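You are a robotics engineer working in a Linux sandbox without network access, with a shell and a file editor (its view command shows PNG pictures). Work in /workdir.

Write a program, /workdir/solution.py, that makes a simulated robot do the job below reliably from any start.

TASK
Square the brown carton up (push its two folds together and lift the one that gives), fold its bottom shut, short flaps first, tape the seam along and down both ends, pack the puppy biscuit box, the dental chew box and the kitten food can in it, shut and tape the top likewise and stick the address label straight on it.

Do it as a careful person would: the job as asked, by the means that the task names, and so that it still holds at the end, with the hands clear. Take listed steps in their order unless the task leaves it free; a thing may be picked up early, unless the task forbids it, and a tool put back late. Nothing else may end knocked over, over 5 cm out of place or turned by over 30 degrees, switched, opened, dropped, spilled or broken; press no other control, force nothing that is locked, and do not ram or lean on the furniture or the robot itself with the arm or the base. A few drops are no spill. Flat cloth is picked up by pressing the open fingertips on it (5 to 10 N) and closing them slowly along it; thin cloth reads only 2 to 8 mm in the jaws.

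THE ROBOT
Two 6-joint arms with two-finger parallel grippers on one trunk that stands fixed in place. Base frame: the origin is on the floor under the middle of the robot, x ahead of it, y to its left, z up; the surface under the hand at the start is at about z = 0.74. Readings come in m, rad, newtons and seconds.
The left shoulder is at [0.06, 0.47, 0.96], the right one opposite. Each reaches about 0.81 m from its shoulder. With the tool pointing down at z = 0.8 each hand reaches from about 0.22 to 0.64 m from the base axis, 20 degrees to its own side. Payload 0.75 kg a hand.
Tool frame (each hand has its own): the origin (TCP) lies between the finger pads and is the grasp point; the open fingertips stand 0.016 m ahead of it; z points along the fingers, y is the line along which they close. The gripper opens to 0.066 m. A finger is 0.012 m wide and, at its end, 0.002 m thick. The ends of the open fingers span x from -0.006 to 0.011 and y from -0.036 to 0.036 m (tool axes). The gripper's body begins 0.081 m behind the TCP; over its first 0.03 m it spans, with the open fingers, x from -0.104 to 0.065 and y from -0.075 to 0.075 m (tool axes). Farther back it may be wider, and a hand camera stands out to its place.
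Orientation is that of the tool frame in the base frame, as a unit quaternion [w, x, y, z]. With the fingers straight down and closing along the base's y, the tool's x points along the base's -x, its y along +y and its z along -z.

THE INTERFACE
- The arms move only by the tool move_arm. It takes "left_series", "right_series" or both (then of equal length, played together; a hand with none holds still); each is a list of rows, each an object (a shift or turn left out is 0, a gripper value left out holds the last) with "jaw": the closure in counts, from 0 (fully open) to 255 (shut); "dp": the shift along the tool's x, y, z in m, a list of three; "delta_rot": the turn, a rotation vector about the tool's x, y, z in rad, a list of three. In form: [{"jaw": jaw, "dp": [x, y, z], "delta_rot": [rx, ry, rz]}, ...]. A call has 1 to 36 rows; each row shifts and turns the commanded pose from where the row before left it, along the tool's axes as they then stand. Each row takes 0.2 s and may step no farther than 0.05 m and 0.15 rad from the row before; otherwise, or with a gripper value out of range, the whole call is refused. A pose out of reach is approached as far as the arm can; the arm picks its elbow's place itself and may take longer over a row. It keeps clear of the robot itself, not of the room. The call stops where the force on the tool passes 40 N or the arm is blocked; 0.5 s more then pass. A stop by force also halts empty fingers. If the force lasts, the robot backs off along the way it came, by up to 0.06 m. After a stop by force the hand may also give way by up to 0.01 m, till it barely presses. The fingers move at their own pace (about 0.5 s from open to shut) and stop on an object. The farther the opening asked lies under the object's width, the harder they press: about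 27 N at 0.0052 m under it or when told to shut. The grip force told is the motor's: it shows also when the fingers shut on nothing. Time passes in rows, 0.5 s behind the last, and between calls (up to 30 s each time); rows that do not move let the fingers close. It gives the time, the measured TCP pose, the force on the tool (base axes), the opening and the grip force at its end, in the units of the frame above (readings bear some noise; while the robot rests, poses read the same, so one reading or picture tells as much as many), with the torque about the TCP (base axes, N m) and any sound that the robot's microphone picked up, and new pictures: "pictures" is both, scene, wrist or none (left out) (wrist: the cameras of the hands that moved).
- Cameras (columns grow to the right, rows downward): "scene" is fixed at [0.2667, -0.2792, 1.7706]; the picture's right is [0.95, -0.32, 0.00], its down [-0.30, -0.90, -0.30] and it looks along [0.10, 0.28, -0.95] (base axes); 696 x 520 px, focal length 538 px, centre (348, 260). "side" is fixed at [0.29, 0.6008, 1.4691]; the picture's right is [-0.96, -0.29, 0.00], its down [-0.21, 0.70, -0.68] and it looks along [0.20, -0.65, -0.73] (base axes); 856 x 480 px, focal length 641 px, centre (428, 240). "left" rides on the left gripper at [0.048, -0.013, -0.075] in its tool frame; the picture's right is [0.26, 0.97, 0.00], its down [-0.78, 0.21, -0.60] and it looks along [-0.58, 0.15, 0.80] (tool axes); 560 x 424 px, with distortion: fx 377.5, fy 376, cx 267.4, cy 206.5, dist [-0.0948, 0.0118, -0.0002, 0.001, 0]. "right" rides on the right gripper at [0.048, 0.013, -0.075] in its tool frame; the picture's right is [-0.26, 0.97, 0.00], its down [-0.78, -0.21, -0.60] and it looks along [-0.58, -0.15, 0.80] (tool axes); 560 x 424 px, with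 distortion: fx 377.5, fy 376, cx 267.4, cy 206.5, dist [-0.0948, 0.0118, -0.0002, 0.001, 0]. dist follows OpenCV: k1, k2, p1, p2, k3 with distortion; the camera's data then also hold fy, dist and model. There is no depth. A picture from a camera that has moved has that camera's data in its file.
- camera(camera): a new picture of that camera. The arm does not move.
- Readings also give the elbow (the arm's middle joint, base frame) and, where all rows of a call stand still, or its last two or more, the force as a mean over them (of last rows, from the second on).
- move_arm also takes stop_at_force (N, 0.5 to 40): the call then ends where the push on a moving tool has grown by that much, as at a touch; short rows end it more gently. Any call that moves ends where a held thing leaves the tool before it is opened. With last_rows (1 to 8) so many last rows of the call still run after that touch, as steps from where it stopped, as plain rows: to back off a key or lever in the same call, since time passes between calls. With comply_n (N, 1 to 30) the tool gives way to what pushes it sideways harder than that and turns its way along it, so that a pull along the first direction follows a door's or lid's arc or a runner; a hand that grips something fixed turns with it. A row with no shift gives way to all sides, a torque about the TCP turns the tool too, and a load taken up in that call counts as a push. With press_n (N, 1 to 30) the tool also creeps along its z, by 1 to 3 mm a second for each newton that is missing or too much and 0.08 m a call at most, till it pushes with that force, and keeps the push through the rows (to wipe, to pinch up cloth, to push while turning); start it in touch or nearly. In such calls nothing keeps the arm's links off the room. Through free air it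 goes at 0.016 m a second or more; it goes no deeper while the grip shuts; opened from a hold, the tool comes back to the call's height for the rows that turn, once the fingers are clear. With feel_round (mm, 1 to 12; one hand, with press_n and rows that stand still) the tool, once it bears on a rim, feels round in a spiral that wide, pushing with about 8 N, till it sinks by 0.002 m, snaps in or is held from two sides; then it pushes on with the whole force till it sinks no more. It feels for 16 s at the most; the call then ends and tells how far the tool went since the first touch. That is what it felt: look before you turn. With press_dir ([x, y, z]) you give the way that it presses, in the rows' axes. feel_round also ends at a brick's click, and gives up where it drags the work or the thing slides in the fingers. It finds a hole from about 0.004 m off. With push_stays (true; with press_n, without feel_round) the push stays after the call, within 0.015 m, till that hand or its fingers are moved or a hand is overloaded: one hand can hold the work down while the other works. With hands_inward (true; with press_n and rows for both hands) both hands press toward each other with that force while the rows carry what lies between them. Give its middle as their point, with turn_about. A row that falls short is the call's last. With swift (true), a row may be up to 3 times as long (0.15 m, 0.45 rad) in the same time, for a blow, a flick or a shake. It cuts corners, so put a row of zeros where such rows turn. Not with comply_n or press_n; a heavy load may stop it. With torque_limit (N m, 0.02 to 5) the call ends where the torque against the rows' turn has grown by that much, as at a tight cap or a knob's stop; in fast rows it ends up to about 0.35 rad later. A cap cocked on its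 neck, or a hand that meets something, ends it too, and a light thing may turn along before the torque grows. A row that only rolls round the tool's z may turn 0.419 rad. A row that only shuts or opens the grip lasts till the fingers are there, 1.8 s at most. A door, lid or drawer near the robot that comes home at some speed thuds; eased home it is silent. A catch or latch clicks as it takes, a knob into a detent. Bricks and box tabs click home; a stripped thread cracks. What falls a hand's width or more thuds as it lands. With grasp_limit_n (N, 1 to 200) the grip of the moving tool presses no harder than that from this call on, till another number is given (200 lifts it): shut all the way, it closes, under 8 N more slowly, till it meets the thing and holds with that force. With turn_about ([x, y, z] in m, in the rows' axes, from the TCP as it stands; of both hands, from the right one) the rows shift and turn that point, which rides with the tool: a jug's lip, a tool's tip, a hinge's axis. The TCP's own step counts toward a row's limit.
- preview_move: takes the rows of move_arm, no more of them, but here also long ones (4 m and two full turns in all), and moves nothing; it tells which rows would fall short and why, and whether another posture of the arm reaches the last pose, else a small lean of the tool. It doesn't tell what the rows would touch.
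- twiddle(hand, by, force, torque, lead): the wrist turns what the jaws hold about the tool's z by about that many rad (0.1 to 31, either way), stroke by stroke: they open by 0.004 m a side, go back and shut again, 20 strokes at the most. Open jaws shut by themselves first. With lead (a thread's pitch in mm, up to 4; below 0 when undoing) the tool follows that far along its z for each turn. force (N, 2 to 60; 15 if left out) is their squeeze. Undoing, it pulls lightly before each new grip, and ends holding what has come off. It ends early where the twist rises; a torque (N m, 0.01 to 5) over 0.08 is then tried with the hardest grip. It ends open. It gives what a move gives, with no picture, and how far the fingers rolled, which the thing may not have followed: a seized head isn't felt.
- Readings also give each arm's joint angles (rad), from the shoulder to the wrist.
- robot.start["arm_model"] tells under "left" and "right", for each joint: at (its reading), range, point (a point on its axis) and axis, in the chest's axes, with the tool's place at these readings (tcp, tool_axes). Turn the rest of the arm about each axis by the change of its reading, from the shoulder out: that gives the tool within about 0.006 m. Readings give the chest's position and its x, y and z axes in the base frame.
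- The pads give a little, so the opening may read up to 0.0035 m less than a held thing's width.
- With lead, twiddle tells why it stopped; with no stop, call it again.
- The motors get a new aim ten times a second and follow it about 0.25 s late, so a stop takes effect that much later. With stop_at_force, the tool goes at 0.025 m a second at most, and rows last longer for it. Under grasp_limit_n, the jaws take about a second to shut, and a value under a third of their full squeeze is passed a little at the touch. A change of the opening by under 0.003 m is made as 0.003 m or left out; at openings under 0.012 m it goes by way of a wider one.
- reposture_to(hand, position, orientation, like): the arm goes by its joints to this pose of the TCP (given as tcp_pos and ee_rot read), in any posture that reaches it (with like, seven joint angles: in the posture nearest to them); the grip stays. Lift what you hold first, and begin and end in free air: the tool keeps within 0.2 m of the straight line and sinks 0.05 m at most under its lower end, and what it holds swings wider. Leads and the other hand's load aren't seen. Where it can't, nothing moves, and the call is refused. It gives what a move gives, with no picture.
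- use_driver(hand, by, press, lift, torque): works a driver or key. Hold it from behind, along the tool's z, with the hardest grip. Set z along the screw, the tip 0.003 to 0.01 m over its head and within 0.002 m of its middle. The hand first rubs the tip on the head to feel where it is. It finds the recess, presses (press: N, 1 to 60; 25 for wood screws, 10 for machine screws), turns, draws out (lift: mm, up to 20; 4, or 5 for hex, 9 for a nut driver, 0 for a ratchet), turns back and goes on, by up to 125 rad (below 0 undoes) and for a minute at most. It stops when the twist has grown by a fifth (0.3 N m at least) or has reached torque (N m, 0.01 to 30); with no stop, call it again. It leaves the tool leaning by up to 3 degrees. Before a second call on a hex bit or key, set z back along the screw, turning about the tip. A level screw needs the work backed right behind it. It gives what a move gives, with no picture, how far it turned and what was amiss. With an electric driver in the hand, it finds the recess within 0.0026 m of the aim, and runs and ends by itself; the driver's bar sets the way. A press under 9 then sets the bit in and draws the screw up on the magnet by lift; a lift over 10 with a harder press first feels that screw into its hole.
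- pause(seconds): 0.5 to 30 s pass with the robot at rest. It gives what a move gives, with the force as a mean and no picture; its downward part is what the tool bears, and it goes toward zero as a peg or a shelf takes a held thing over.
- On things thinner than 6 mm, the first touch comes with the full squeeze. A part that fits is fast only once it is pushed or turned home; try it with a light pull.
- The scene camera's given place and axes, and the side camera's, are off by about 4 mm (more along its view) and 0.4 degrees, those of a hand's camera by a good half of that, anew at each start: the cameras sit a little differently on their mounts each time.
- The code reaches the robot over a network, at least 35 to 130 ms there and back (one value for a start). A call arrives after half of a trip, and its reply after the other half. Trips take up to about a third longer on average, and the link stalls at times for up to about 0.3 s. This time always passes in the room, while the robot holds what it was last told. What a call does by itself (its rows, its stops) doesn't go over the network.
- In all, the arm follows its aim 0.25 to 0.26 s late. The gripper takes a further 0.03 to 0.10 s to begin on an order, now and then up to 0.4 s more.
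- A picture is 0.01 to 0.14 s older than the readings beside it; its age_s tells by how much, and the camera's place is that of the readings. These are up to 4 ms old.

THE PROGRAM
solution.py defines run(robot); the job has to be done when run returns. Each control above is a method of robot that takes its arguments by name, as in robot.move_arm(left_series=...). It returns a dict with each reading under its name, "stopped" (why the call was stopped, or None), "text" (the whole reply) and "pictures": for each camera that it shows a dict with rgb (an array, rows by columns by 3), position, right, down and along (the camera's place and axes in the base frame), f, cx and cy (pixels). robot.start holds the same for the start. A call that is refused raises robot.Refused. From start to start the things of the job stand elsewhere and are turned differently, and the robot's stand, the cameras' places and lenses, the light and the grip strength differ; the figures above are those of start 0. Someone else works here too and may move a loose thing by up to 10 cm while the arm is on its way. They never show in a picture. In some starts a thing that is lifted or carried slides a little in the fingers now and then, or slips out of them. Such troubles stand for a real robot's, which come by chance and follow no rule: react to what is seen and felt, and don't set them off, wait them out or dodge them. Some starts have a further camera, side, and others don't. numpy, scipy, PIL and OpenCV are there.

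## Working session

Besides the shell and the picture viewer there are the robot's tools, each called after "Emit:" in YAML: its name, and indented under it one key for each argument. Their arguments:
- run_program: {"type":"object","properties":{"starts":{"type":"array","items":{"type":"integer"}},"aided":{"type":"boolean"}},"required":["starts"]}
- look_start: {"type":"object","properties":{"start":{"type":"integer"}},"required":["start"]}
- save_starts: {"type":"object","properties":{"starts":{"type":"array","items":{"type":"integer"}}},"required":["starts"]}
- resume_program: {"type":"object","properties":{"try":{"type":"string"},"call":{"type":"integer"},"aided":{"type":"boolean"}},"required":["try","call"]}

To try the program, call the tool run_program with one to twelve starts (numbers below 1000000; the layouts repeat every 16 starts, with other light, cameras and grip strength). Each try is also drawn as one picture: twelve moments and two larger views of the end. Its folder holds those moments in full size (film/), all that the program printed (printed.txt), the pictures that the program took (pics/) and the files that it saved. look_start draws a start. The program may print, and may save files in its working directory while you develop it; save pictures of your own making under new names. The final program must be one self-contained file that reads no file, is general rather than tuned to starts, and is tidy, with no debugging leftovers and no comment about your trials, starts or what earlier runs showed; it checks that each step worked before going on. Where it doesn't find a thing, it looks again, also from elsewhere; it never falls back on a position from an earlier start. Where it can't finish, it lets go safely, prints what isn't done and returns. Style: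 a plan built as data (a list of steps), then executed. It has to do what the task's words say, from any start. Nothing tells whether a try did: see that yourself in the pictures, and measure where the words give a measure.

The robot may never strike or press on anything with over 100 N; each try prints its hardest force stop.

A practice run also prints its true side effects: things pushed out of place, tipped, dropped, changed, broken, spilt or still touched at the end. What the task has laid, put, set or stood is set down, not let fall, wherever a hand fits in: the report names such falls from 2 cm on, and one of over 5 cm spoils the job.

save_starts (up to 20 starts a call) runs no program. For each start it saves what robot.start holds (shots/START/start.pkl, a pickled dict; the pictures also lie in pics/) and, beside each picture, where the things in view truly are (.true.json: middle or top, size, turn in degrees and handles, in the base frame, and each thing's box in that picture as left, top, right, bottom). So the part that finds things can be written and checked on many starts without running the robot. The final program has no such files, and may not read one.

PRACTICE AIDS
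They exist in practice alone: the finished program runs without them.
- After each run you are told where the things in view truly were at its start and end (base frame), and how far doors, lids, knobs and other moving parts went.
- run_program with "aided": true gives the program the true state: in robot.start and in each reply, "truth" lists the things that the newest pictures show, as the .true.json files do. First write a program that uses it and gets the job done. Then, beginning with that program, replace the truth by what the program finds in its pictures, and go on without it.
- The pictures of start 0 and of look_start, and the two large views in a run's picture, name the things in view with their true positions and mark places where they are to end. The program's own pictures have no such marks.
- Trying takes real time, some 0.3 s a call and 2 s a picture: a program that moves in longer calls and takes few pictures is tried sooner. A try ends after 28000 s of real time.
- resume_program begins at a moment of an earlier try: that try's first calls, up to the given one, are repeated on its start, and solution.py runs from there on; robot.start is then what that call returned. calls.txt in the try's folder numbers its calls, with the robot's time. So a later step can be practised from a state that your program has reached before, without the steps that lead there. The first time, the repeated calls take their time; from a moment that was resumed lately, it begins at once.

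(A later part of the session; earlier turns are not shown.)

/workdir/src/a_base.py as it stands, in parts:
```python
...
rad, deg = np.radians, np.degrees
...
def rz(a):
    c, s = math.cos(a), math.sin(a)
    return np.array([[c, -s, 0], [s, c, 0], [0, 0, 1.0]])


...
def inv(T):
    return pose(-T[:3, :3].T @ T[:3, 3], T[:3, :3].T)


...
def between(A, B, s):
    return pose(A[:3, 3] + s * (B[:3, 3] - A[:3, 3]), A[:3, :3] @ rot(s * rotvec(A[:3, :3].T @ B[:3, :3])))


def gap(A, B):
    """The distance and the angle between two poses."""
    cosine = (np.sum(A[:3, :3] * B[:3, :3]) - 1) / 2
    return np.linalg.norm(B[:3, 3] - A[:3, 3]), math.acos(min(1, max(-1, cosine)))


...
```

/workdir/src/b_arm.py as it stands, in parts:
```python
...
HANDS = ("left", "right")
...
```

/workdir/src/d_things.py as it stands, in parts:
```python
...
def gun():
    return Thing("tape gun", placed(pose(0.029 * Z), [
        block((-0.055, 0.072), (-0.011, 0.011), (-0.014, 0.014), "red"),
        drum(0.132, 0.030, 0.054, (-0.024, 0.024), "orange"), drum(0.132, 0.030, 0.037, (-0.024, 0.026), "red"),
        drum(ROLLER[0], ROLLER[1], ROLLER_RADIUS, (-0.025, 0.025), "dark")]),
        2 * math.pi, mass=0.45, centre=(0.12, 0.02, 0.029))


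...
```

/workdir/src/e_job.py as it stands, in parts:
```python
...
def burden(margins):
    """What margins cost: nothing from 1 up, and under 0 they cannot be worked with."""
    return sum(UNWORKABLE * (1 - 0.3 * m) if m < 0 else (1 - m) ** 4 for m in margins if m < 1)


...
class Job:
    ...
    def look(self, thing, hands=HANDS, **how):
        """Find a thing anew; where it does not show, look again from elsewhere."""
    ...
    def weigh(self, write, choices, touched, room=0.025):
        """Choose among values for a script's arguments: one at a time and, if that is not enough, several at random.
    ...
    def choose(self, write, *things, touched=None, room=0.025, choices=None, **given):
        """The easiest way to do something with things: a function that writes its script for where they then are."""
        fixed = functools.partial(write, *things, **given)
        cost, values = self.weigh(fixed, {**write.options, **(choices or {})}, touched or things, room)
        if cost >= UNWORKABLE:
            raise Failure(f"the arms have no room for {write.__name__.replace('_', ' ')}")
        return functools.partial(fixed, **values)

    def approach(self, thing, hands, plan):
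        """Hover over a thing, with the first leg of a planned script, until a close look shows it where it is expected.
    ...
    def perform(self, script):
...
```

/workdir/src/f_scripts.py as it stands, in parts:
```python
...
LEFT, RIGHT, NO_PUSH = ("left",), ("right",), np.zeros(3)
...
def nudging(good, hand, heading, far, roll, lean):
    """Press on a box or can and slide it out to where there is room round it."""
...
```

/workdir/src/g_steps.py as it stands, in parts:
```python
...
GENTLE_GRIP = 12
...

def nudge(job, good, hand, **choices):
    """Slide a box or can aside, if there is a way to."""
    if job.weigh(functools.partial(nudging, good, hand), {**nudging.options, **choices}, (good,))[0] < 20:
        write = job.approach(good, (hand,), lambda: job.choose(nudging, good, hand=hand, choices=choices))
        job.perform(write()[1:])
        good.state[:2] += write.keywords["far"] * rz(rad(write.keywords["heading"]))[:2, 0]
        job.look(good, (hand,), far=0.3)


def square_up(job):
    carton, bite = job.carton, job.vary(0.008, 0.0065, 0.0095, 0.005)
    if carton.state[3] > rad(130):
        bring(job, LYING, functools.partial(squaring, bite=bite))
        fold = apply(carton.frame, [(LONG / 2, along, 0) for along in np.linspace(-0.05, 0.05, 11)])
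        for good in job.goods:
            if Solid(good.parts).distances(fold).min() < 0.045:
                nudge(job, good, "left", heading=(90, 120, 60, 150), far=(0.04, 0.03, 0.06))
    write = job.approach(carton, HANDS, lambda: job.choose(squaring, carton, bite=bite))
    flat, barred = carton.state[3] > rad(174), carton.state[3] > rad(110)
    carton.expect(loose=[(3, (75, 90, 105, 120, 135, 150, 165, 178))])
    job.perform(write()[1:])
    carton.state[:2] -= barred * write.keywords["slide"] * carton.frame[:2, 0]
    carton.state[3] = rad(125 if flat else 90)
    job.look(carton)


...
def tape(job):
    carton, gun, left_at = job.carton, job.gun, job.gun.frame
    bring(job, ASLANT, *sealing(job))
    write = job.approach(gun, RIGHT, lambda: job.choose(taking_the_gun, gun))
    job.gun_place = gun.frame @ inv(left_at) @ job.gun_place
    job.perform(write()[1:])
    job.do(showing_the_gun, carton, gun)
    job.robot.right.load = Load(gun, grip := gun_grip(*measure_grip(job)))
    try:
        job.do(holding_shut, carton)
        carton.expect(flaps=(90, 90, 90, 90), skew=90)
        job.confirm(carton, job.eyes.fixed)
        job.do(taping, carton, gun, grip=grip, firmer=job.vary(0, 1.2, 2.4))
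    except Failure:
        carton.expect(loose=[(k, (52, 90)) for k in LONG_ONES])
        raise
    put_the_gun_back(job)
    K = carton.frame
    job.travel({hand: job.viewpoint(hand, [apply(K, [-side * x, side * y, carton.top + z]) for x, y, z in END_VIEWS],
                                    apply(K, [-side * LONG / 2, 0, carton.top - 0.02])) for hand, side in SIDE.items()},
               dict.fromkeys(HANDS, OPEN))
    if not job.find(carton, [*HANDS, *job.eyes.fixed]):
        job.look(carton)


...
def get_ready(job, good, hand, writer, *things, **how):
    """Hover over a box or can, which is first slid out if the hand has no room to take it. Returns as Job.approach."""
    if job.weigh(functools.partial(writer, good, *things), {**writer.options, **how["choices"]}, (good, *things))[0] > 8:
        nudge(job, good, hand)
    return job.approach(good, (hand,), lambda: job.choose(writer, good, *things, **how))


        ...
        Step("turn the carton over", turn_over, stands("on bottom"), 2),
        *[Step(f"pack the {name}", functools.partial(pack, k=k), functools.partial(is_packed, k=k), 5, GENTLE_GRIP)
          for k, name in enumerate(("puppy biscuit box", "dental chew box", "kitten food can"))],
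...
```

```bash
cd /workdir && cat /tmp/d.sh; cat dev/hooks.py; ls dev; ls runs | tail -20
```

```text
#!/bin/bash
# d.sh "layouts a" "layouts b" [-v]
cd /workdir; (python3 dev/dry.py $1 $3 > /tmp/a.txt 2>&1 &  python3 dev/dry.py $2 $3 > /tmp/b.txt 2>&1; wait); cat /tmp/a.txt /tmp/b.txt | grep -v '^ *$' | sed -E 's/scripts=[0-9]\.[0-9](\([0-9]+s\))?\[[^]]*\]//g; s/the carton up +t=[0-9]+//' | cut -c1-${W:-250}


# ======== development hooks
import pickle, builtins, time, zlib, base64, traceback
np.set_printoptions(suppress=True, precision=3, linewidth=220)
_log = open('log.txt', 'w')
def print(*a, **k):
    builtins.print(*a, file=_log, **k); _log.flush()
def mm(v): return str(np.round(1000 * np.asarray(v)).astype(int).tolist()).replace(' ', '')
def ints(v): return str(np.round(np.asarray(v)).astype(int).tolist()).replace(' ', '')
class Link:
    def __init__(s, robot, n=0): s._r = robot; s.start = robot.start; s.n = n; s.Refused = robot.Refused; s.last = robot.start; s.truth = {}; s.t = 0; s.seen = {}; s.sounds = []
    def __getattr__(s, name):
        f = getattr(s._r, name)
        def call(**k):
            r = f(**k); s.n += 1; s.t = r.get('time', s.t)
            if name != 'camera': s.truth = {}; s.last = r
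            s.truth.update({t['name']: t for t in r.get('truth', [])})
            for n, t in s.truth.items():
                if 'centre' in t and not n.startswith('brown carton'):
                    c = vec(*t['centre'])
                    if n in s.seen and np.linalg.norm(c - s.seen[n]) > 0.012 and c[2] < 0.79 and s.seen[n][2] < 0.79: print(f'   MOVED [{s.n}] {n} {mm(s.seen[n])}->{mm(c)}')
                    s.seen[n] = c
            for l in r['text'].split('\n'):
                if name != 'camera' and ':' in l and not any(w in l.split(':')[0] for w in ('time','tcp_pos','ee_rot','wrist_force','moment','width','finger_force','joint angles','elbow','chest','allow a turn','stops so far','mean force','truth')):
                    if l.startswith('heard'): s.sounds.append(l[7:40])
                    else: print('   TXT', s.n, l[:150])
            return r
        return call
def carton_truth(T):
    o = ''
    if 'brown carton' in T: c = T['brown carton']; o = f"C{mm(c['centre'])} y{c['yaw']:.0f} t{c['tilt']} "
    w = [t['now'] for n, t in sorted(T.items()) if n.startswith('brown carton') and n.endswith('wall') and 'now' in t and 'back' not in n]
    if w: o += f'wall={w[0]:.0f} ' if w[0] > 5 else f'wall={w[0]:.1f} '
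    for n, t in sorted(T.items()):
        if n.startswith('brown carton') and n.endswith('flap') and abs(t['now']) > 2.5: o += ''.join(w[0] for w in n.split()[2:4]) + f"={t['now']:.0f} "
    return o
def versus(job, thing):
    T = job.robot.link.truth
    if thing.name == 'brown carton':
        P = np.array([p.T[:3, 3] for p in thing.parts]); d = []
        for n, t in T.items():
            if n == 'brown carton' or n.startswith('brown carton') and n.endswith('wall'): e = P[::3] - t['centre']; d.append(e[np.linalg.norm(e, axis=1).argmin()])
        o = f'{mm(thing.state[:2])} {ints(deg(thing.state[2:]))}'
        if d: o += f' err{mm(np.mean(d, 0))}'
        if 'brown carton' in T: o += f" {wrap(deg(thing.state[2]) - T['brown carton']['yaw'], 90):.1f}"
        return o + ' | ' + carton_truth(T)
    t = T.get('red tape gun' if 'gun' in thing.name else thing.name); o = f'{mm(thing.state[:2])} {deg(thing.state[2]):.0f}'
    if t is None: return o
    c = t['handles'][0] if 'gun' in thing.name else t['centre']
    return o + f" err{mm(thing.state[:2] - c[:2])} {wrap(deg(thing.state[2]) - t['yaw'], 90):.1f} z{c[2]} t{t.get('tilt')}"
JOB = []
def packed(v): return {k: cv2.imencode('.jpg', x, [1, 97])[1] if k == 'rgb' else cv2.imencode('.png', x)[1] if k == 'clear' else x for k, x in v.__dict__.items() if k != 'maps'}
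_refine, _locate, _weigh, _move, _find, _survey = refine, locate, Job.weigh, Robot.move, Job.find, Job.survey
QS = []
def refine(*a):
    r = _refine(*a); QS.append(r[1:]); return r
def locate(thing, views, *a, **k):
    QS.clear(); j = JOB[0]; before = thing.state is not None and pickle.loads(pickle.dumps(snapshot(j))); ok = _locate(thing, views, *a, **k)
    print(f"  see[{j.robot.link.n}] {thing.name[:12]} q{max(QS)[1]:.2f}/{len(QS)} " + (versus(j, thing) if ok else 'NOT FOUND ' + carton_truth(j.robot.link.truth)))
    if KEEP or not ok: pickle.dump(dict(views=[packed(v) for v in views], truth=j.robot.link.truth, name=thing.name, state=snapshot(j), before=before), open(f'look{j.robot.link.n}.pkl', 'wb'))
    return ok
def weigh(s, write, choices, *a, **k):
    c, v = _weigh(s, write, choices, *a, **k)
    print(f"  plan {getattr(write, 'func', write).__name__} {c:.1f}", ' '.join(f'{n}:{x}' for n, x in v.items() if x != choices[n][0])); return c, v
MARKS = {}; SPLIT = SNAP = False; SPLITS = (); NOW = [0]
def move(s, *legs, **k):
    if (SPLIT or NOW[0] in SPLITS) and len(legs) > 1: return all([move(s, l, **k) for l in legs])
    try: return _move(s, *legs, **k)
    finally:
        if legs[0].get('speed') != 1:
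            L = s.link; hs = [h for h in HANDS if s.arm[h].push.any() or any(h in l or h in l.get('jaws', ()) for l in legs)]
            g, extra = L.truth.get('red tape gun'), ''
            if g and s.right.load.thing is JOB[0].gun and g['centre'][2] > 0.82:
                G = s.right.pose @ inv(s.right.load.grip); h = vec(*g['handles'][0]); d = unit(vec(*g['centre']) - h); e = G[:3, :3] @ unit([0.094, 0.0168, 0])
                P = h + rot(np.cross(e, d)) @ G[:3, :3] @ (ROLLER - 0.029 * Z); K = inv(JOB[0].carton.frame)
                if 'brown carton' in L.truth:
                    c = L.truth['brown carton']; yaw = JOB[0].carton.state[2]; yaw += rad(wrap(c['yaw'] - deg(yaw), 90)); o = vec(*c['centre']) - JOB[0].carton.frame[:3, 3]
                    K = inv(pose(vec(*c['centre']) - np.sign(o @ rz(yaw)[:, 1]) * 0.087 * rz(yaw)[:, 1] + 0.053 * Z, rz(yaw)))
                print(f"   g[{L.n}] goal{mm(apply(K, apply(s.right.goal, s.right.load.touch)))} m{mm(K[:3, :3] @ s.right.miss)} true{mm(apply(K, P))} off{mm(K[:3, :3] @ s.right.offset)} p{np.linalg.norm(s.right.push):.0f} F{ints(K[:3, :3] @ L.last['right_wrist_force'])} w{1000 * s.right.width:.0f} lm{mm(s.left.miss)}", ','.join(L.sounds)); L.sounds.clear(); hs = None
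            if hs is not None: print(f"   .[{L.n}]", ' '.join(f"{h[0]}{mm(apply(s.arm[h].goal, s.arm[h].load.touch))} m{mm(s.arm[h].miss)} F{ints(L.last[h + '_wrist_force'])} w{1000 * s.arm[h].width:.0f}" for h in hs if h in legs[-1] or h in legs[-1].get('jaws', ()) or h in legs[-1].get('push', ()) or not any(o in legs[-1] or o in legs[-1].get('jaws', ()) for o in HANDS)), carton_truth(L.truth), ','.join(L.sounds)); L.sounds.clear()
            MARKS[f'c{L.n}'] = pickle.loads(pickle.dumps(snapshot(JOB[0])))
            if SNAP: L.camera(camera=JOB[0].eyes.fixed[-1])
Job.weigh, Robot.move = weigh, move
_measure_grip = measure_grip
def measure_grip(job):
    state = _measure_grip(job); grip = gun_grip(*state); job.robot.link.camera(camera='scene'); g = job.robot.link.truth.get('red tape gun'); G = job.robot.right.pose @ inv(grip)
    print(f"  grip[{job.robot.link.n}] {mm(grip[:3, 3])} {state[0]:.1f} sw{state[3]:.1f} q{max(QS[-5:])[1]:.2f}", g and f"err handle{mm(apply(G, 0.029 * Z) - g['handles'][0])} centre{mm(apply(G, [0.094, 0.0168, 0.029]) - g['centre'])}")
    pickle.dump(dict(views=[packed(v) for v in job.views], truth=job.robot.link.truth, tool=job.robot.right.pose, state=snapshot(job)), open(f'grip{job.robot.link.n}.pkl', 'wb'))
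    return state
def snapshot(job):
    return dict(things=[{k: v for k, v in t.__dict__.items() if k not in ('own', 'doubts', 'halo')} for t in [job.carton, job.gun, job.label] + job.goods], names=[t.name for t in job.things], edge=job.edge, gun_place=job.gun_place,
                arms={h: {k: v for k, v in a.__dict__.items() if k != 'load'} for h, a in job.robot.arm.items()}, loads={h: (a.load.thing and a.load.thing.name, {k: v for k, v in a.load.__dict__.items() if k not in ('thing', 'parts')}) for h, a in job.robot.arm.items()}, grip_limit=job.robot.grip_limit, trim=job.eyes.trim, mount=job.eyes.mount, fixed=job.eyes.fixed, n=job.robot.link.n)
def restore(job, S):
    for t, d in zip([job.carton, job.gun, job.label] + job.goods, S['things']): t.__dict__.update({k: v for k, v in d.items() if k not in ('slot', 'sure', 'mass', 'centre', 'halo')})
    job.things = [t for t in job.things if t.name in S['names']]; job.edge = S['edge']; job.gun_place = S.get('gun_place', job.gun.frame); job.furnish()
    for h in HANDS: job.robot.arm[h].__dict__.update(S['arms'][h])
    for h, (name, d) in S.get('loads', {}).items():
        l = job.robot.arm[h].load; l.__dict__.update(d); l.thing = next((t for t in job.things if t.name == name), None); l.parts = placed(inv(l.grip), l.thing.own) if l.thing else []
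    job.robot.grip_limit = S.get('grip_limit', FULL_GRIP)
    job.eyes.trim, job.eyes.mount, job.eyes.fixed = S['trim'], S['mount'], S['fixed']
KEEP, FIRST, LAST, STATE0 = True, 0, 99, None
def run(robot):
    S = pickle.loads(zlib.decompress(base64.b64decode(STATE0))) if STATE0 else None
    link = Link(robot, S['n'] if S else 0)
    if S:
        pics = {c: dict(rgb=np.zeros((4, 4, 3)), right=X, down=Y, along=Z, position=Z, f=1, cx=1, cy=1) for c in HANDS}
        link.start = dict(robot.start, pictures=pics)
    job = Job(link); JOB.append(job); states = {}
    if S: restore(job, S)
    try:
        if 'experiment' in globals(): experiment(job)
        for k, step in enumerate(PLAN):
            if not FIRST <= k <= LAST: continue
            if k: states[k] = pickle.loads(pickle.dumps(snapshot(job))); pickle.dump(states, open('state.pkl', 'wb'))
            NOW[0] = k; print(f'STEP {k} {step.what} [{link.n}] t={link.t}')
            if not carry_out(job, step._replace(done=lambda job, done=step.done: done(job) or print('  CHECK FAILED'))): print('NOT DONE', step.what); break
        else:
            states[min(LAST, len(PLAN) - 1) + 1] = snapshot(job); pickle.dump(states, open('state.pkl', 'wb')); print('ALL DONE')
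    except Exception:
        print(traceback.format_exc()[-1500:])
    pickle.dump({**states, **MARKS}, open('state.pkl', 'wb'))
    print(f'END [{link.n}] t={link.t}')
a1.py
dry.py
ed.py
g1.py
g2.py
g3.py
g4.py
hooks.py
l1.py
lay.py
lift.py
off.py
reg.py
regcmp.py
s1.py
t1.py
t2.py
t3.py
t4.py
t5.py
t6.py
tails.py
turn.py
turnpic.py
upto.py
v1.py
v2.py
why.py
x1.py
x2.py
x3.py
x4.py
x5.py
x6.py
x7.py
x8.py
x9.py
132_start7
132_start9
133_start32
134_start9
135_start9
136_start1
136_start100
136_start102
136_start106
136_start108
136_start110
136_start111
136_start114
136_start115
136_start34
136_start40
136_start43
137_start100
138_start100
139_start100
```

```bash
cd /workdir && cat src/d_things.py
```

```text
# ---------------------------------------------------------------- the things and how they are found

LONG, WIDE, HIGH, FLAP, BOARD = 0.24, 0.17, 0.101, 0.086, 0.004
SHORT_HINGE, LONG_HINGE = 0.047, 0.051
TAPE_TAIL = 0.045
ROLLER, ROLLER_RADIUS = vec(0.238, -0.031, 0.029), 0.0125
GUN_PLATE = [block((0.058, 0.16), (-0.017, 0.045), (0, 0.003))]
LABEL_LENGTH, LABEL_WIDTH, FEEDER_HEIGHT = 0.114, 0.076, 0.075
CHANCE, FINEST, GLARE = 0.2, 0.0007, math.log(3 * 235 + 60)
CORNERS = np.array(list(itertools.product((-1, 1), repeat=3)) * 2)
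OCTAGONS = np.array([(math.cos(a), math.sin(a), z) for a in np.arange(8) * math.pi / 4 for z in (-1, 1)])


class Thing:
    """A rigid thing that stands at the state x, y, yaw. It looks the same after each period of yaw.

    Its halo is room round its thin parts that the hands keep out of.
    """

    def __init__(self, name, parts, period, sure=0.45, mass=0.1, centre=(0, 0, 0.02), halo=()):
        self.name, self.own, self.period, self.sure, self.mass, self.centre = name, parts, period, sure, mass, centre
        self.state, self.lift, self.spread = None, 0.0, vec(0.008, 0.008, 0.1 if period else 0)
        self.doubts, self.halo = [], halo

    def shape(self, state):
        return placed(shifted(spot(*state[:3]), self.lift * Z), self.own)

    def variants(self, state):
        """Other states worth a try, too far off to be reached by small changes."""
        return []

    @property
    def parts(self):
        return [] if self.state is None else self.shape(self.state)

    @property
    def frame(self):
        return spot(*self.state[:3])

    def move_to(self, T):
        self.state[:3] = T[0, 3], T[1, 3], math.atan2(T[1, 0], T[0, 0])

    def at(self, x, y, yaw):
        """The same thing at another place."""
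        other = copy.deepcopy(self)
        other.state[:3] = x, y, yaw
        return other

    def fall(self, T, lift):
        """It has dropped from about the pose T on to something lift high."""
        self.doubt()
        self.move_to(T)
        self.lift = lift

    def doubt(self):
        """Before its state is changed: till it is seen again, it may also have stayed as it is."""
        doubts, self.doubts = self.doubts, []
        self.doubts = [copy.deepcopy(self)] + doubts


class Good(Thing):
    """A box or a can that is to be packed, if it can be, at the slot (x, y) of the carton."""

    def __init__(self, name, size, colour, slot):
        (x, y, z), self.size, self.colour, self.slot = vec(*size) / 2, vec(*size), colour, slot
        if x == y:
            super().__init__(name, [drum(0, 0, x, (0, 1.3 * z), colour), drum(0, 0, x, (1.3 * z, 2 * z))], 0, 0.55)
        elif x == z:
            super().__init__(name, placed(pose(z * Z, rx(math.pi / 2)), [drum(0, 0, x, (-y, y), colour)]), math.pi)
        else:
            super().__init__(name, [block((-x, x), (-y, y), (0, 2 * z), colour)], math.pi)

    def fall(self, T, lift):
        """It may have landed on its side; a can then points any way."""
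        super().fall(T, lift)
        for turn in (0,) if self.period else (-1, 0, 1):
            self.doubts.append(Good(self.name, self.size[[0, 2, 1]], self.colour, self.slot))
            self.doubts[-1].state, self.doubts[-1].lift = self.state + turn * Z, lift


class Carton(Thing):
    """The state is x, y, yaw, the angle between its walls and the angles of the upper flaps.

    Walls and flaps are counted round from the +x end, so the even ones are the short ones.
    """

    def __init__(self):
        super().__init__("brown carton", None, 2 * math.pi, 0.42)
        self.stance, self.loose = "lying", ()
        self.spread = vec(0.008, 0.008, 0.06, 0, 0, 0, 0, 0)

    @property
    def middle(self):
        """The height of the middle of the walls while it stands."""
        return LONG_HINGE + (FLAP if self.stance == "on flaps" else BOARD / 2)

    @property
    def top(self):
        """The height of its shut top."""
        return self.middle + LONG_HINGE + BOARD / 2

    def body(self, state):
        if self.stance != "lying":
            return shifted(spot(*state[:3]), self.middle * Z)
        return spot(*state[:3]) @ pose(R=rx(math.pi / 2)) @ pose(WIDE / 2 * rz(state[3])[:, 0] + BOARD * Y)

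    def shape(self, state):
        a, b = LONG / 2 * X, WIDE / 2 * rz(state[3])[:, 0]
        lower, parts = math.pi / 2 if self.stance == "on bottom" else 0, []
        for k, (centre, along) in enumerate(((a, b), (b, -a), (-a, -b), (-b, a))):
            half = np.linalg.norm(along)
            wall = pose(centre, rz(math.atan2(along[1], along[0]))) @ pose(-BOARD / 2 * Y)
            parts.append(Part(wall, vec(half, BOARD / 2, HIGH / 2), "card", False))
            for up, angle in ((1, state[4 + k]), (-1, lower)):
                hinge = wall @ pose(up * (LONG_HINGE if k % 2 else SHORT_HINGE) * Z, rx(-up * angle))
                parts.append(Part(hinge @ pose(up * FLAP / 2 * Z), vec(half - 0.003, BOARD / 2, FLAP / 2), "card", False))
        return placed(self.body(state), parts)

    def flap(self, k, angle=None):
        """The part that is an upper flap, as it stands or at an angle in degrees."""
        return self.shape(self.state if angle is None else np.where(np.arange(8) == 4 + k, rad(angle), self.state))[3 * k + 1]

    def expect(self, flaps=None, skew=None, loose=()):
        """Tell the angles (degrees) that it should have now, and for some of them the others that they may have."""
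        if flaps is not None:
            self.state[4:] = rad(flaps)
        if skew is not None:
            self.state[3] = rad(skew)
        self.loose, self.spread[3:] = loose, 0
        for k, _ in loose:
            self.spread[k] = 0.06 if k == 3 else 0.12

    def surrounds(self, point):
        x, y, _ = apply(inv(self.frame), point)
        return self.stance == "on bottom" and abs(x) < LONG / 2 and abs(y) < WIDE / 2

    def variants(self, state):
        return [[np.where(np.arange(8) == k, rad(angle), state) for angle in angles] for k, angles in self.loose
                if angles]


def gun():
    return Thing("tape gun", placed(pose(0.029 * Z), [
        block((-0.055, 0.072), (-0.011, 0.011), (-0.014, 0.014), "red"),
        drum(0.132, 0.030, 0.054, (-0.024, 0.024), "orange"), drum(0.132, 0.030, 0.037, (-0.024, 0.026), "red"),
        drum(ROLLER[0], ROLLER[1], ROLLER_RADIUS, (-0.025, 0.025), "dark")]),
        2 * math.pi, mass=0.45, centre=(0.12, 0.02, 0.029))


def label():
    x, y, z = LABEL_LENGTH / 2, LABEL_WIDTH / 2, FEEDER_HEIGHT
    return Thing("address label", [block((-x, x), (-y, y), (z, z + 0.0005), "white"),
                                   block((-0.033, 0.085), (-0.06, 0.06), (0, z), "dark")], 2 * math.pi, 0.3,
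                 halo=[block((-x - 0.009, x), (-y - 0.009, y + 0.009), (z - 0.013, z + 0.013)),
                       block((-0.04, 0.092), (-0.067, 0.067), (0, z + 0.007))])


def outline(solid, eye):
    """Points along the parts' edges: the part's number, and the point and the edge's direction in its frame."""
    step, found = np.clip(solid.half.max() / 12, 0.004, 0.009), []
    for k, half in enumerate(solid.half):
        edges = []
        if solid.round[k]:
            angles = np.linspace(0, 2 * math.pi, math.ceil(2 * math.pi * half[0] / step), endpoint=False)
            ring = np.column_stack([np.cos(angles), np.sin(angles), 0 * angles])
            edges += [((ring + up * Z) * half, np.cross(Z, ring)) for up in (-1, 1)]
            x, y, _ = apply(inv(solid.T[k]), eye)
            flank = math.acos(min(1, half[0] / math.hypot(x, y)))
            lines = [(2, rz(math.atan2(y, x) + side * flank)[:, 0]) for side in (-1, 1)]
        else:
            lines = [(axis, np.roll(vec(0, u, v), axis)) for axis in range(3) for u in (-1, 1) for v in (-1, 1)]
        for axis, corner in lines:
            count, way = int(2 * half[axis] / step), np.eye(3)[axis]
            marks = (2 * np.arange(count)[:, None] + 1) / max(count, 1) - 1
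            edges.append(((corner + marks * way) * half, np.tile(way, (count, 1))))
        points, ways = (np.vstack(column) for column in zip(*edges))
        found.append((np.full(len(points), k), points, ways))
    return (np.concatenate(column) for column in zip(*found))


def evidence(view, solids, others, reach):
    """For each edge point of solids[0] in sight: how much the picture looks like that edge at each step across it,
    and by how many steps the edge moves across in the further solids. A step is a pixel, or more from close by."""
    solid, eye = solids[0], view.T[:3, 3]
    part, local, way = outline(solid, eye)
    points = np.einsum("nij,nj->ni", solid.T[part, :3, :3], local) + solid.T[part, :3, 3]
    px, far = view.project(points), np.linalg.norm(points - eye, axis=1)
    along = view.project(points + 0.001 * np.einsum("nij,nj->ni", solid.T[part, :3, :3], way)) - px
    keep = (sample(view.clear, px[None])[0] > 0) & ((points - eye) @ view.T[:3, 2] > 0.02)
    keep &= np.linalg.norm(along, axis=1) * far > 0.0003 * view.f[0]
    for blocker in [solid] + others:
        keep[keep] = blocker.entries(eye, unit(points[keep] - eye)).min(0) > far[keep] - 0.0006
    if keep.sum() < 4:
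        return None
    grain = max(1, FINEST * view.f[0] / np.median(far[keep]))
    part, local, px, along = part[keep], local[keep], px[keep], grain * unit(along[keep])
    across = along @ np.array([[0, 1], [-1, 0]])
    moves = [((view.project(np.einsum("nij,nj->ni", s.T[part, :3, :3], local) + s.T[part, :3, 3]) - px) * across).sum(1)
             / grain ** 2 for s in solids]
    line = px[:, None] + np.arange(-reach - 3, reach + 4)[:, None] * across[:, None]
    tone = np.log(sum(sample(view.rgb, line + shift * along[:, None]).astype(np.float32) for shift in (-1.5, 0, 1.5)) + 60)
    step = np.linalg.norm(tone[:, 4:-2] - tone[:, 2:-4], axis=2) + 1e-6
    peak = maximum_filter1d(step, 5)
    value = step ** 2 / (peak ** 2 + 0.1 ** 2)
    shown, glare = {colour: view.shows(colour, line) for colour in set(solid.colour)}, tone.max(2) > GLARE
    for side, window in ((-1, slice(0, -6)), (1, slice(6, None))):
        entries = solid.entries(eye, view.rays(px + 3 * side * across) @ view.T[:3, :3].T)
        beside = np.where(np.isfinite(entries.min(0)), solid.colour[entries.argmin(0)], "")
        for colour, shows in shown.items():
            inside, outside = beside == colour, (beside == "") & (solid.colour[part] == colour) & (colour != "any")
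            value[inside] *= 0.2 + 0.8 * np.maximum(shows, glare * (colour != "dark"))[inside, window]
            value[outside] *= 1 - 0.6 * shows[outside, window]
    clear = sample(view.clear, line) > 0
    value[~(clear[:, :-6] & clear[:, 6:])] = CHANCE
    return value, np.array(moves).T[:, 1:]


def agreement(shape, state, views, others):
    """By how much the pictures show a shape's edges better than chance, summed, and how well on average."""
    found = [evidence(view, [Solid(shape(state))], others, 2) for view in views]
    values = np.concatenate([value.max(1) for value, _ in filter(None, found)] + [np.zeros(10)])
    return (values - 1.5 * CHANCE).sum(), values.mean()


def fit(shape, start, spread, views, others, levels=((1, 2.5), (0.4, 1.3), (0.15, 0.8))):
    """The state near the start at which the shape's edges lie best on those of the pictures."""
    state, free, random = start.copy(), np.flatnonzero(spread), np.random.default_rng(0)
    for width, blur in levels:
        solids = [Solid(shape(state + 0.02 * change)) for change in np.vstack([0 * spread, np.diag(spread)[free]])]
        reach = round(4 + 36 * width)
        found = list(filter(None, (evidence(view, solids, others, reach) for view in views)))
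        if not found:
            break
        value, moves = (np.vstack(column) for column in zip(*found))
        value = gaussian_filter1d(value, blur, mode="nearest") * math.sqrt(blur) - CHANCE
        rows = np.tile(np.arange(len(value), dtype=np.float32), (120, 1))
        moves, best, gone = (moves / 0.02).astype(np.float32), np.zeros(len(free)), (state - start)[free] / spread[free]
        for size in width * np.geomspace(1.5, 0.08, 6 + 2 * len(free)):
            tries = best + size * random.normal(size=(120, len(free))) * (random.random((120, len(free))) < 0.5)
            tries[0] = best
            score = cv2.remap(value, tries.astype(np.float32) @ moves.T + reach, rows, cv2.INTER_LINEAR).sum(1)
            best = tries[np.argmax(score - 0.5 * ((tries + gone) ** 2).sum(1))]
        state[free] += best * spread[free]
    return state


def showing(views, colour, points):
    """For each row of a table of points, the share of them that the pictures show in a colour."""
    shown, seen = np.zeros((2, len(points)))
    for view in views:
        px = view.project(points)
        clear = sample(view.clear, px) * ((points - view.T[:3, 3]) @ view.T[:3, 2] > 0.02)
        shown, seen = shown + (view.shows(colour, px) * clear).sum(1), seen + clear.sum(1)
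    return shown / (seen + points.shape[1])


def coloured(parts):
    return [part for part in parts if part.colour not in ("any", "dark")]


def silhouetting(thing, views, some_state):
    """A function that tells for a state how much more the thing's silhouettes hold of its colours than of others."""
    colour = "+".join(sorted({part.colour for part in coloured(thing.shape(some_state))}))
    tints = []
    for view in views:
        px = np.stack(np.meshgrid(*[np.arange(0, size, 4) for size in view.clear.shape[::-1]]), -1)
        tint = view.shows(colour.replace("+white", ""), px) - 0.5
        if "+white" in colour:
            tint = 2 * np.maximum(tint, 0) + 0.3 * view.shows(colour, px) - 0.3
        tints.append(tint * sample(view.clear, px))

    def held(state):
        solid, total = Solid([part for part in thing.shape(state) if part.colour != "dark"]), 0
        corners = np.where(solid.round[:, None, None], OCTAGONS, CORNERS) * solid.half[:, None]
        corners = corners @ solid.T[:, :3, :3].transpose(0, 2, 1) + solid.T[:, None, :3, 3]
        for view, tint in zip(views, tints):
            mask, middle = np.zeros(tint.shape, np.uint8), corners.mean((0, 1)) - view.T[:3, 3]
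            if middle @ view.T[:3, 2] > 0.03:
                for hull, own in zip((view.project(corners) / 4).round().astype(np.int32), solid.colour):
                    cv2.fillConvexPoly(mask, cv2.convexHull(hull), int(own != "any"))
                total += tint[mask > 0].sum() * np.linalg.norm(middle) / view.f[0]
        return total

    return held


def climb(score, state, spread, steps):
    """A better state by random steps that get smaller. Returns its score and the state."""
    random, best = np.random.default_rng(0), score(state)
    for size in np.geomspace(1, 0.2, steps):
        other = state + size * spread * random.normal(size=len(state)) * (random.random(len(state)) < 0.6)
        best, state = max((best, state), (score(other), other), key=lambda pair: pair[0])
    return best, state


def likely_states(thing, state, views, reach, turn):
    """A few states within a reach and a turn of a state, at which the pictures show the thing's colours."""
    parts = coloured(placed(inv(spot(*state[:3])), thing.shape(state)))
    points = np.random.default_rng(0).permutation(skin(parts, 0.02))[:24]
    colour = "+".join(sorted({part.colour for part in parts})).replace("+white", "")
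    places = np.array(list(itertools.product(*(np.arange(c - r, c + r, 0.012) for c, r in zip(state, reach)), [TABLE])))
    span = min(2 * turn, thing.period)
    yaws = state[2] + span * np.linspace(-0.5, 0.5, math.ceil(span / 0.4) + 1)
    scores = np.array([showing(views, colour, places[:, None] + points @ rz(yaw).T) for yaw in yaws])
    states = [state, *itertools.chain(*thing.variants(state))]
    for _ in range(12):
        k, n = np.unravel_index(scores.argmax(), scores.shape)
        states.append(np.concatenate([places[n, :2], [yaws[k]], state[3:]]))
        scores[max(k - 1, 0):k + 2, np.linalg.norm(places - places[n], axis=1) < 0.045] = -1
    score, spread = silhouetting(thing, views, state), thing.spread * np.where(np.arange(len(state)) == 3, 5, 2.5)
    for steps, keep in ((30, 6), (100, 4)):
        found, states = sorted((climb(score, state, spread, steps) for state in states), key=lambda pair: -pair[0]), []
        for _, state in found:
            if len(states) < keep and all((np.abs(state - other) > 1.5 * spread).any() for other in states):
                states.append(state)
    return states


def best_views(views, parts, count=5):
    """The pictures that show the most of some parts."""
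    points = skin(parts, 0.03)

    def shown(view):
        depth = (points - view.T[:3, 3]) @ view.T[:3, 2]
        return (sample(view.clear, view.project(points)[None])[0] * (depth > 0.02) / np.maximum(depth, 0.3)).sum()

    return sorted(views, key=shown, reverse=True)[:count]


def refine(thing, state, views, others):
    """The thing's best state near a state, how strongly the pictures speak for it and how well it fits."""
    views = best_views(views, thing.shape(state))
    if thing.variants(state):
        state = fit(thing.shape, state, thing.spread, views, others, ((1, 2.5), (0.3, 1.0)))
        for k in range(len(thing.variants(state))):
            state = max([state] + thing.variants(state)[k], key=lambda s: agreement(thing.shape, s, views, others))
    state = fit(thing.shape, state, thing.spread, views, others)
    return (state, *agreement(thing.shape, state, views, others))


def search(thing, views, others, near, reach, turn):
    """As refine, for the thing's best state where it is believed to be, or else round there or round near."""
    found = [] if near is not None else [refine(thing, thing.state, views, others)]
    if found and found[0][2] >= thing.sure + 0.12:
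        return found[0]

    def credible(state, _, quality):
        """Another place has to show the thing clearly better, and very well where something else is believed to be."""
        if found and found[0][2] >= thing.sure and np.linalg.norm((state - found[0][0])[:2]) > 0.05:
            return quality > max(found[0][2] + 0.15, 0.65)
        return quality > 0.7 or all(other.distances(skin(thing.shape(state), 0.02)).min() > -0.01 for other in others)

    rivals = [refine(thing, state, views, others)
              for state in likely_states(thing, thing.state if near is None else near, views, reach, turn)]
    return max(found + [rival for rival in rivals if credible(*rival)] or [(None, -math.inf, 0)],
               key=lambda result: result[1])


def locate(thing, views, others, near=None, reach=(0.12, 0.12), turn=0.6):
    """Find a thing in pictures and settle the doubts about it. Returns whether it was found."""
    others = [Solid(others)] if others else []
    found = [(guess, *search(guess, views, others, near, reach, turn)) for guess in [thing] + thing.doubts]
    guess, state, _, quality = max(found, key=lambda result: result[2])
    if quality >= thing.sure:
        vars(thing).update(vars(guess), state=state, doubts=[])
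    return quality >= thing.sure


def table_edge(views):
    """How far ahead the table's grey top begins, behind its wooden rim."""
    xs = np.arange(0.17, 0.34, 0.003)
    lines = np.array([[(x, y, TABLE) for y in np.linspace(-0.45, 0.3, 60)] for x in xs])
    return xs[np.argmax(showing(views, "grey", lines + 0.006 * X) * showing(views, "card", lines - 0.005 * X))]
```

```bash
cd /workdir && python3 - <<'EOF'
import sys; sys.path.insert(0,'dev'); from ed import *
sub(E,'''else (1 - m) ** 4 for m in margins if m < 1)''','''else (1 - m) ** 4 + 5 * (1 - m) ** 10 for m in margins if m < 1)''')
sub(G,'''    """Slide a box or can aside, if there is a way to."""
    if job.weigh(functools.partial(nudging, good, hand), {**nudging.options, **choices}, (good,))[0] < 20:
        write = job.approach(good, (hand,), lambda: job.choose(nudging, good, hand=hand, choices=choices))
        job.perform(write()[1:])
        good.state[:2] += write.keywords["far"] * rz(rad(write.keywords["heading"]))[:2, 0]
        job.look(good, (hand,), far=0.3)
''','''    """Slide a box or can aside with the first of some hands that has a way to."""
    for hand in hands:
        if job.weigh(functools.partial(nudging, good, hand), {**nudging.options, **choices}, (good,))[0] < 30:
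            write = job.approach(good, (hand,), lambda: job.choose(nudging, good, hand=hand, choices=choices))
            job.perform(write()[1:])
            good.state[:2] += write.keywords["far"] * rz(rad(write.keywords["heading"]))[:2, 0]
            job.look(good, (hand,), far=0.3)
            return
''')
sub(G,'def nudge(job, good, hand, **choices):','def nudge(job, good, hands, **choices):')
sub(G,'nudge(job, good, "left", heading','nudge(job, good, LEFT, heading')
sub(G,'''(good, *things))[0] > 8:
        nudge(job, good, hand)''','''(good, *things))[0] > 8:
        nudge(job, good, HANDS if hand == "left" else HANDS[::-1])''')
sub(G,'functools.partial(is_packed, k=k), 5, GENTLE_GRIP)','functools.partial(is_packed, k=k), 8, GENTLE_GRIP)')
sub(G,'''    job.gun_place = gun.frame @ inv(left_at) @ job.gun_place
''','''    moved = gun.frame @ inv(left_at) @ job.gun_place
    job.gun_place = between(job.gun_place, moved, 0.5 if gap(job.gun_place, moved)[0] < 0.06 else 1)
''')
EOF
grep -n "pack the" -A40 runs/136_start34/log.txt | grep -E "STEP|plan|Trouble|see" | head -60; cat dev/why.py
```

```text
230:STEP 7 pack the puppy biscuit box [316] t=782.4
231-  see[320] puppy biscui q0.67/1 [416,117] -157 err[-6,-4] -0.6 z0.759 t0
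232-  plan passing_over 0.4 along:0.02 x:0.32 yaw:30
233-  plan passing_over 0.4 along:0.02 x:0.32 yaw:30
234-  see[322] puppy biscui q0.78/1 [419,116] -156 err[-3,-5] -0.2 z0.759 t0
244-  see[337] brown carton q0.83/1 [336,-219] [1,90,1,1,2,3] err[-8,-4,1] 0.3 | C[348,-302,792] y-179 t90 wall=88 bb=90 fb=90 rb=90 
245-  plan packing 0.1 
246-  plan packing 0.0 
247-  see[339] puppy biscui q0.80/1 [322,-39] 29 err[-4,-3] -0.9 z0.759 t0
255:Trouble, trying to pack the puppy biscuit box: a move was stopped (stopped in row 12 (right hand): the held thing left the tool; the commanded pose is now the measured one).
259-  see[351] brown carton q0.86/1 [337,-218] [1,90,0,2,0,2] err[-8,-3,1] -0.2 | C[348,-302,792] y-179 t90 wall=88 bb=90 lb=90 
260-  see[358] brown carton q0.77/1 [336,-218] [1,90,0,2,1,2] err[-8,-3,1] -0.2 | C[348,-302,792] y-179 t90 wall=88 bb=90 fb=90 rb=90 
262-  see[362] puppy biscui q0.86/14 [393,-77] 36 err[-7,-3] -0.2 z0.759 t0
263-  see[366] brown carton q0.82/1 [336,-218] [1,90,1,2,2,2] err[-8,-3,1] 0.1 | C[348,-302,792] y-179 t90 wall=88 bb=90 fb=90 rb=90 
264-  plan packing 5.1 away:(0, 0.025)
265-  plan packing 4.5 away:(0, 0.025)
266-  see[368] puppy biscui q0.26/3 NOT FOUND C[353,-283,830] y-178 t103 wall=88 bb=90 fb=90 lb=90 rb=90 
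267-  see[372] puppy biscui q0.63/1 [393,-60] 26 err[-7,-5] 0.9 z0.759 t0
268-  plan packing 3.7 turn:180 pitch:10 away:(0, 0.025)
269-  see[374] puppy biscui q0.76/1 [394,-57] 24 err[-6,-2] -0.7 z0.759 t0
271:Trouble, trying to pack the puppy biscuit box: something is in the way of the puppy biscuit box.
275-  see[380] brown carton q0.82/1 [348,-222] [14,90,1,1,-1,1] err[-6,-3,1] 0.9 | C[377,-303,792] y-167 t90 wall=88 bb=90 fb=90 lb=90 
276-  see[386] brown carton q0.77/1 [347,-222] [13,90,0,1,0,1] err[-8,-2,1] 0.3 | C[377,-303,792] y-167 t90 wall=88 bb=90 fb=90 rb=90 
278-  see[390] puppy biscui q0.81/3 [393,-59] 25 err[-7,-4] -0.1 z0.759 t0
279-  see[394] brown carton q0.83/1 [347,-223] [14,90,1,-1,1,2] err[-7,-3,1] 1.2 | C[377,-303,792] y-167 t90 wall=88 bb=90 fb=90 rb=90 
280-  plan packing 4.8 away:(0, 0.025)
281-  plan packing 4.3 away:(0, 0.025)
282-  see[396] puppy biscui q0.82/1 [395,-59] 24 err[-5,-4] -0.6 z0.759 t0
284:Trouble, trying to pack the puppy biscuit box: something is in the way of the puppy biscuit box.
288-  see[402] brown carton q0.82/1 [346,-222] [13,90,0,0,0,1] err[-8,-3,1] 0.6 | C[374,-303,792] y-168 t90 wall=88 bb=90 lb=90 
289-  see[407] brown carton q0.77/1 [346,-221] [12,90,1,1,0,1] err[-8,-3,1] -0.0 | C[374,-303,792] y-168 t90 wall=88 bb=90 fb=90 rb=90 
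291-  see[411] puppy biscui q0.82/3 [393,-59] 25 err[-7,-4] -0.4 z0.759 t0
292-  see[415] brown carton q0.82/1 [346,-222] [13,90,1,-1,1,2] err[-8,-4,1] 0.8 | C[374,-303,792] y-168 t90 wall=88 bb=90 fb=90 rb=90 
293-  plan packing 4.2 turn:180 pitch:10 along:0.015 away:(0, 0.025)
294-  plan packing 3.7 turn:180 pitch:10 along:0.015 away:(0, 0.025)
295-  see[417] puppy biscui q0.77/1 [394,-57] 24 err[-6,-2] -0.6 z0.759 t0
297:Trouble, trying to pack the puppy biscuit box: something is in the way of the puppy biscuit box.
301-  see[423] brown carton q0.81/1 [347,-221] [13,90,1,0,0,1] err[-8,-2,1] 0.6 | C[375,-303,792] y-168 t90 wall=88 bb=90 fb=90 lb=90 
302-  see[429] brown carton q0.77/1 [347,-222] [12,90,1,1,1,2] err[-8,-3,1] 0.5 | C[375,-303,792] y-168 t90 wall=88 bb=90 fb=90 rb=90 
304-  see[433] puppy biscui q0.80/3 [393,-59] 25 err[-7,-4] 0.2 z0.759 t0
305-  see[437] brown carton q0.82/1 [347,-222] [12,90,0,-1,1,2] err[-8,-3,1] 0.5 | C[375,-303,792] y-168 t90 wall=88 bb=90 fb=90 rb=90 
306-  plan packing 4.0 turn:180 pitch:10 along:0.015 away:(0, 0.025)
307-  plan packing 3.4 turn:180 pitch:10 along:0.015 away:(0, 0.025)
308-  see[439] puppy biscui q0.78/1 [394,-57] 25 err[-6,-2] -0.4 z0.759 t0
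310:Trouble, trying to pack the puppy biscuit box: something is in the way of the puppy biscuit box.
314-  see[445] brown carton q0.82/1 [345,-219] [12,90,0,0,0,1] err[-8,-2,1] 0.6 | C[372,-301,792] y-169 t90 wall=88 bb=90 fb=90 lb=90 
315-  see[451] brown carton q0.77/1 [345,-220] [11,90,1,0,1,1] err[-8,-3,1] 0.3 | C[372,-301,792] y-169 t90 wall=88 bb=90 fb=90 rb=90 
"""helpers: job = at(run, call) restores a snapshot into a mock job"""
import sys,os; argv=sys.argv; sys.argv=['x']; __name__='why'
exec(open('/workdir/dev/dry.py').read())
_h=open('/workdir/dev/hooks.py').read(); exec(_h[_h.index('def restore'):_h.index('KEEP, FIRST')])
def at(run,key):
    S=pickle.load(open(f'/workdir/runs/{run}/state.pkl','rb'))
    if isinstance(key,str) and key[0]=='l': S=pickle.load(open(f'/workdir/runs/{run}/look{key[1:]}.pkl','rb'))['state']
    else: S=S[key]
    m=Mock(int(run.split('start')[1])%16); job=Job(m); restore(job,S)
    for h in HANDS: m.T[h]=job.robot.arm[h].sent
    return job
```

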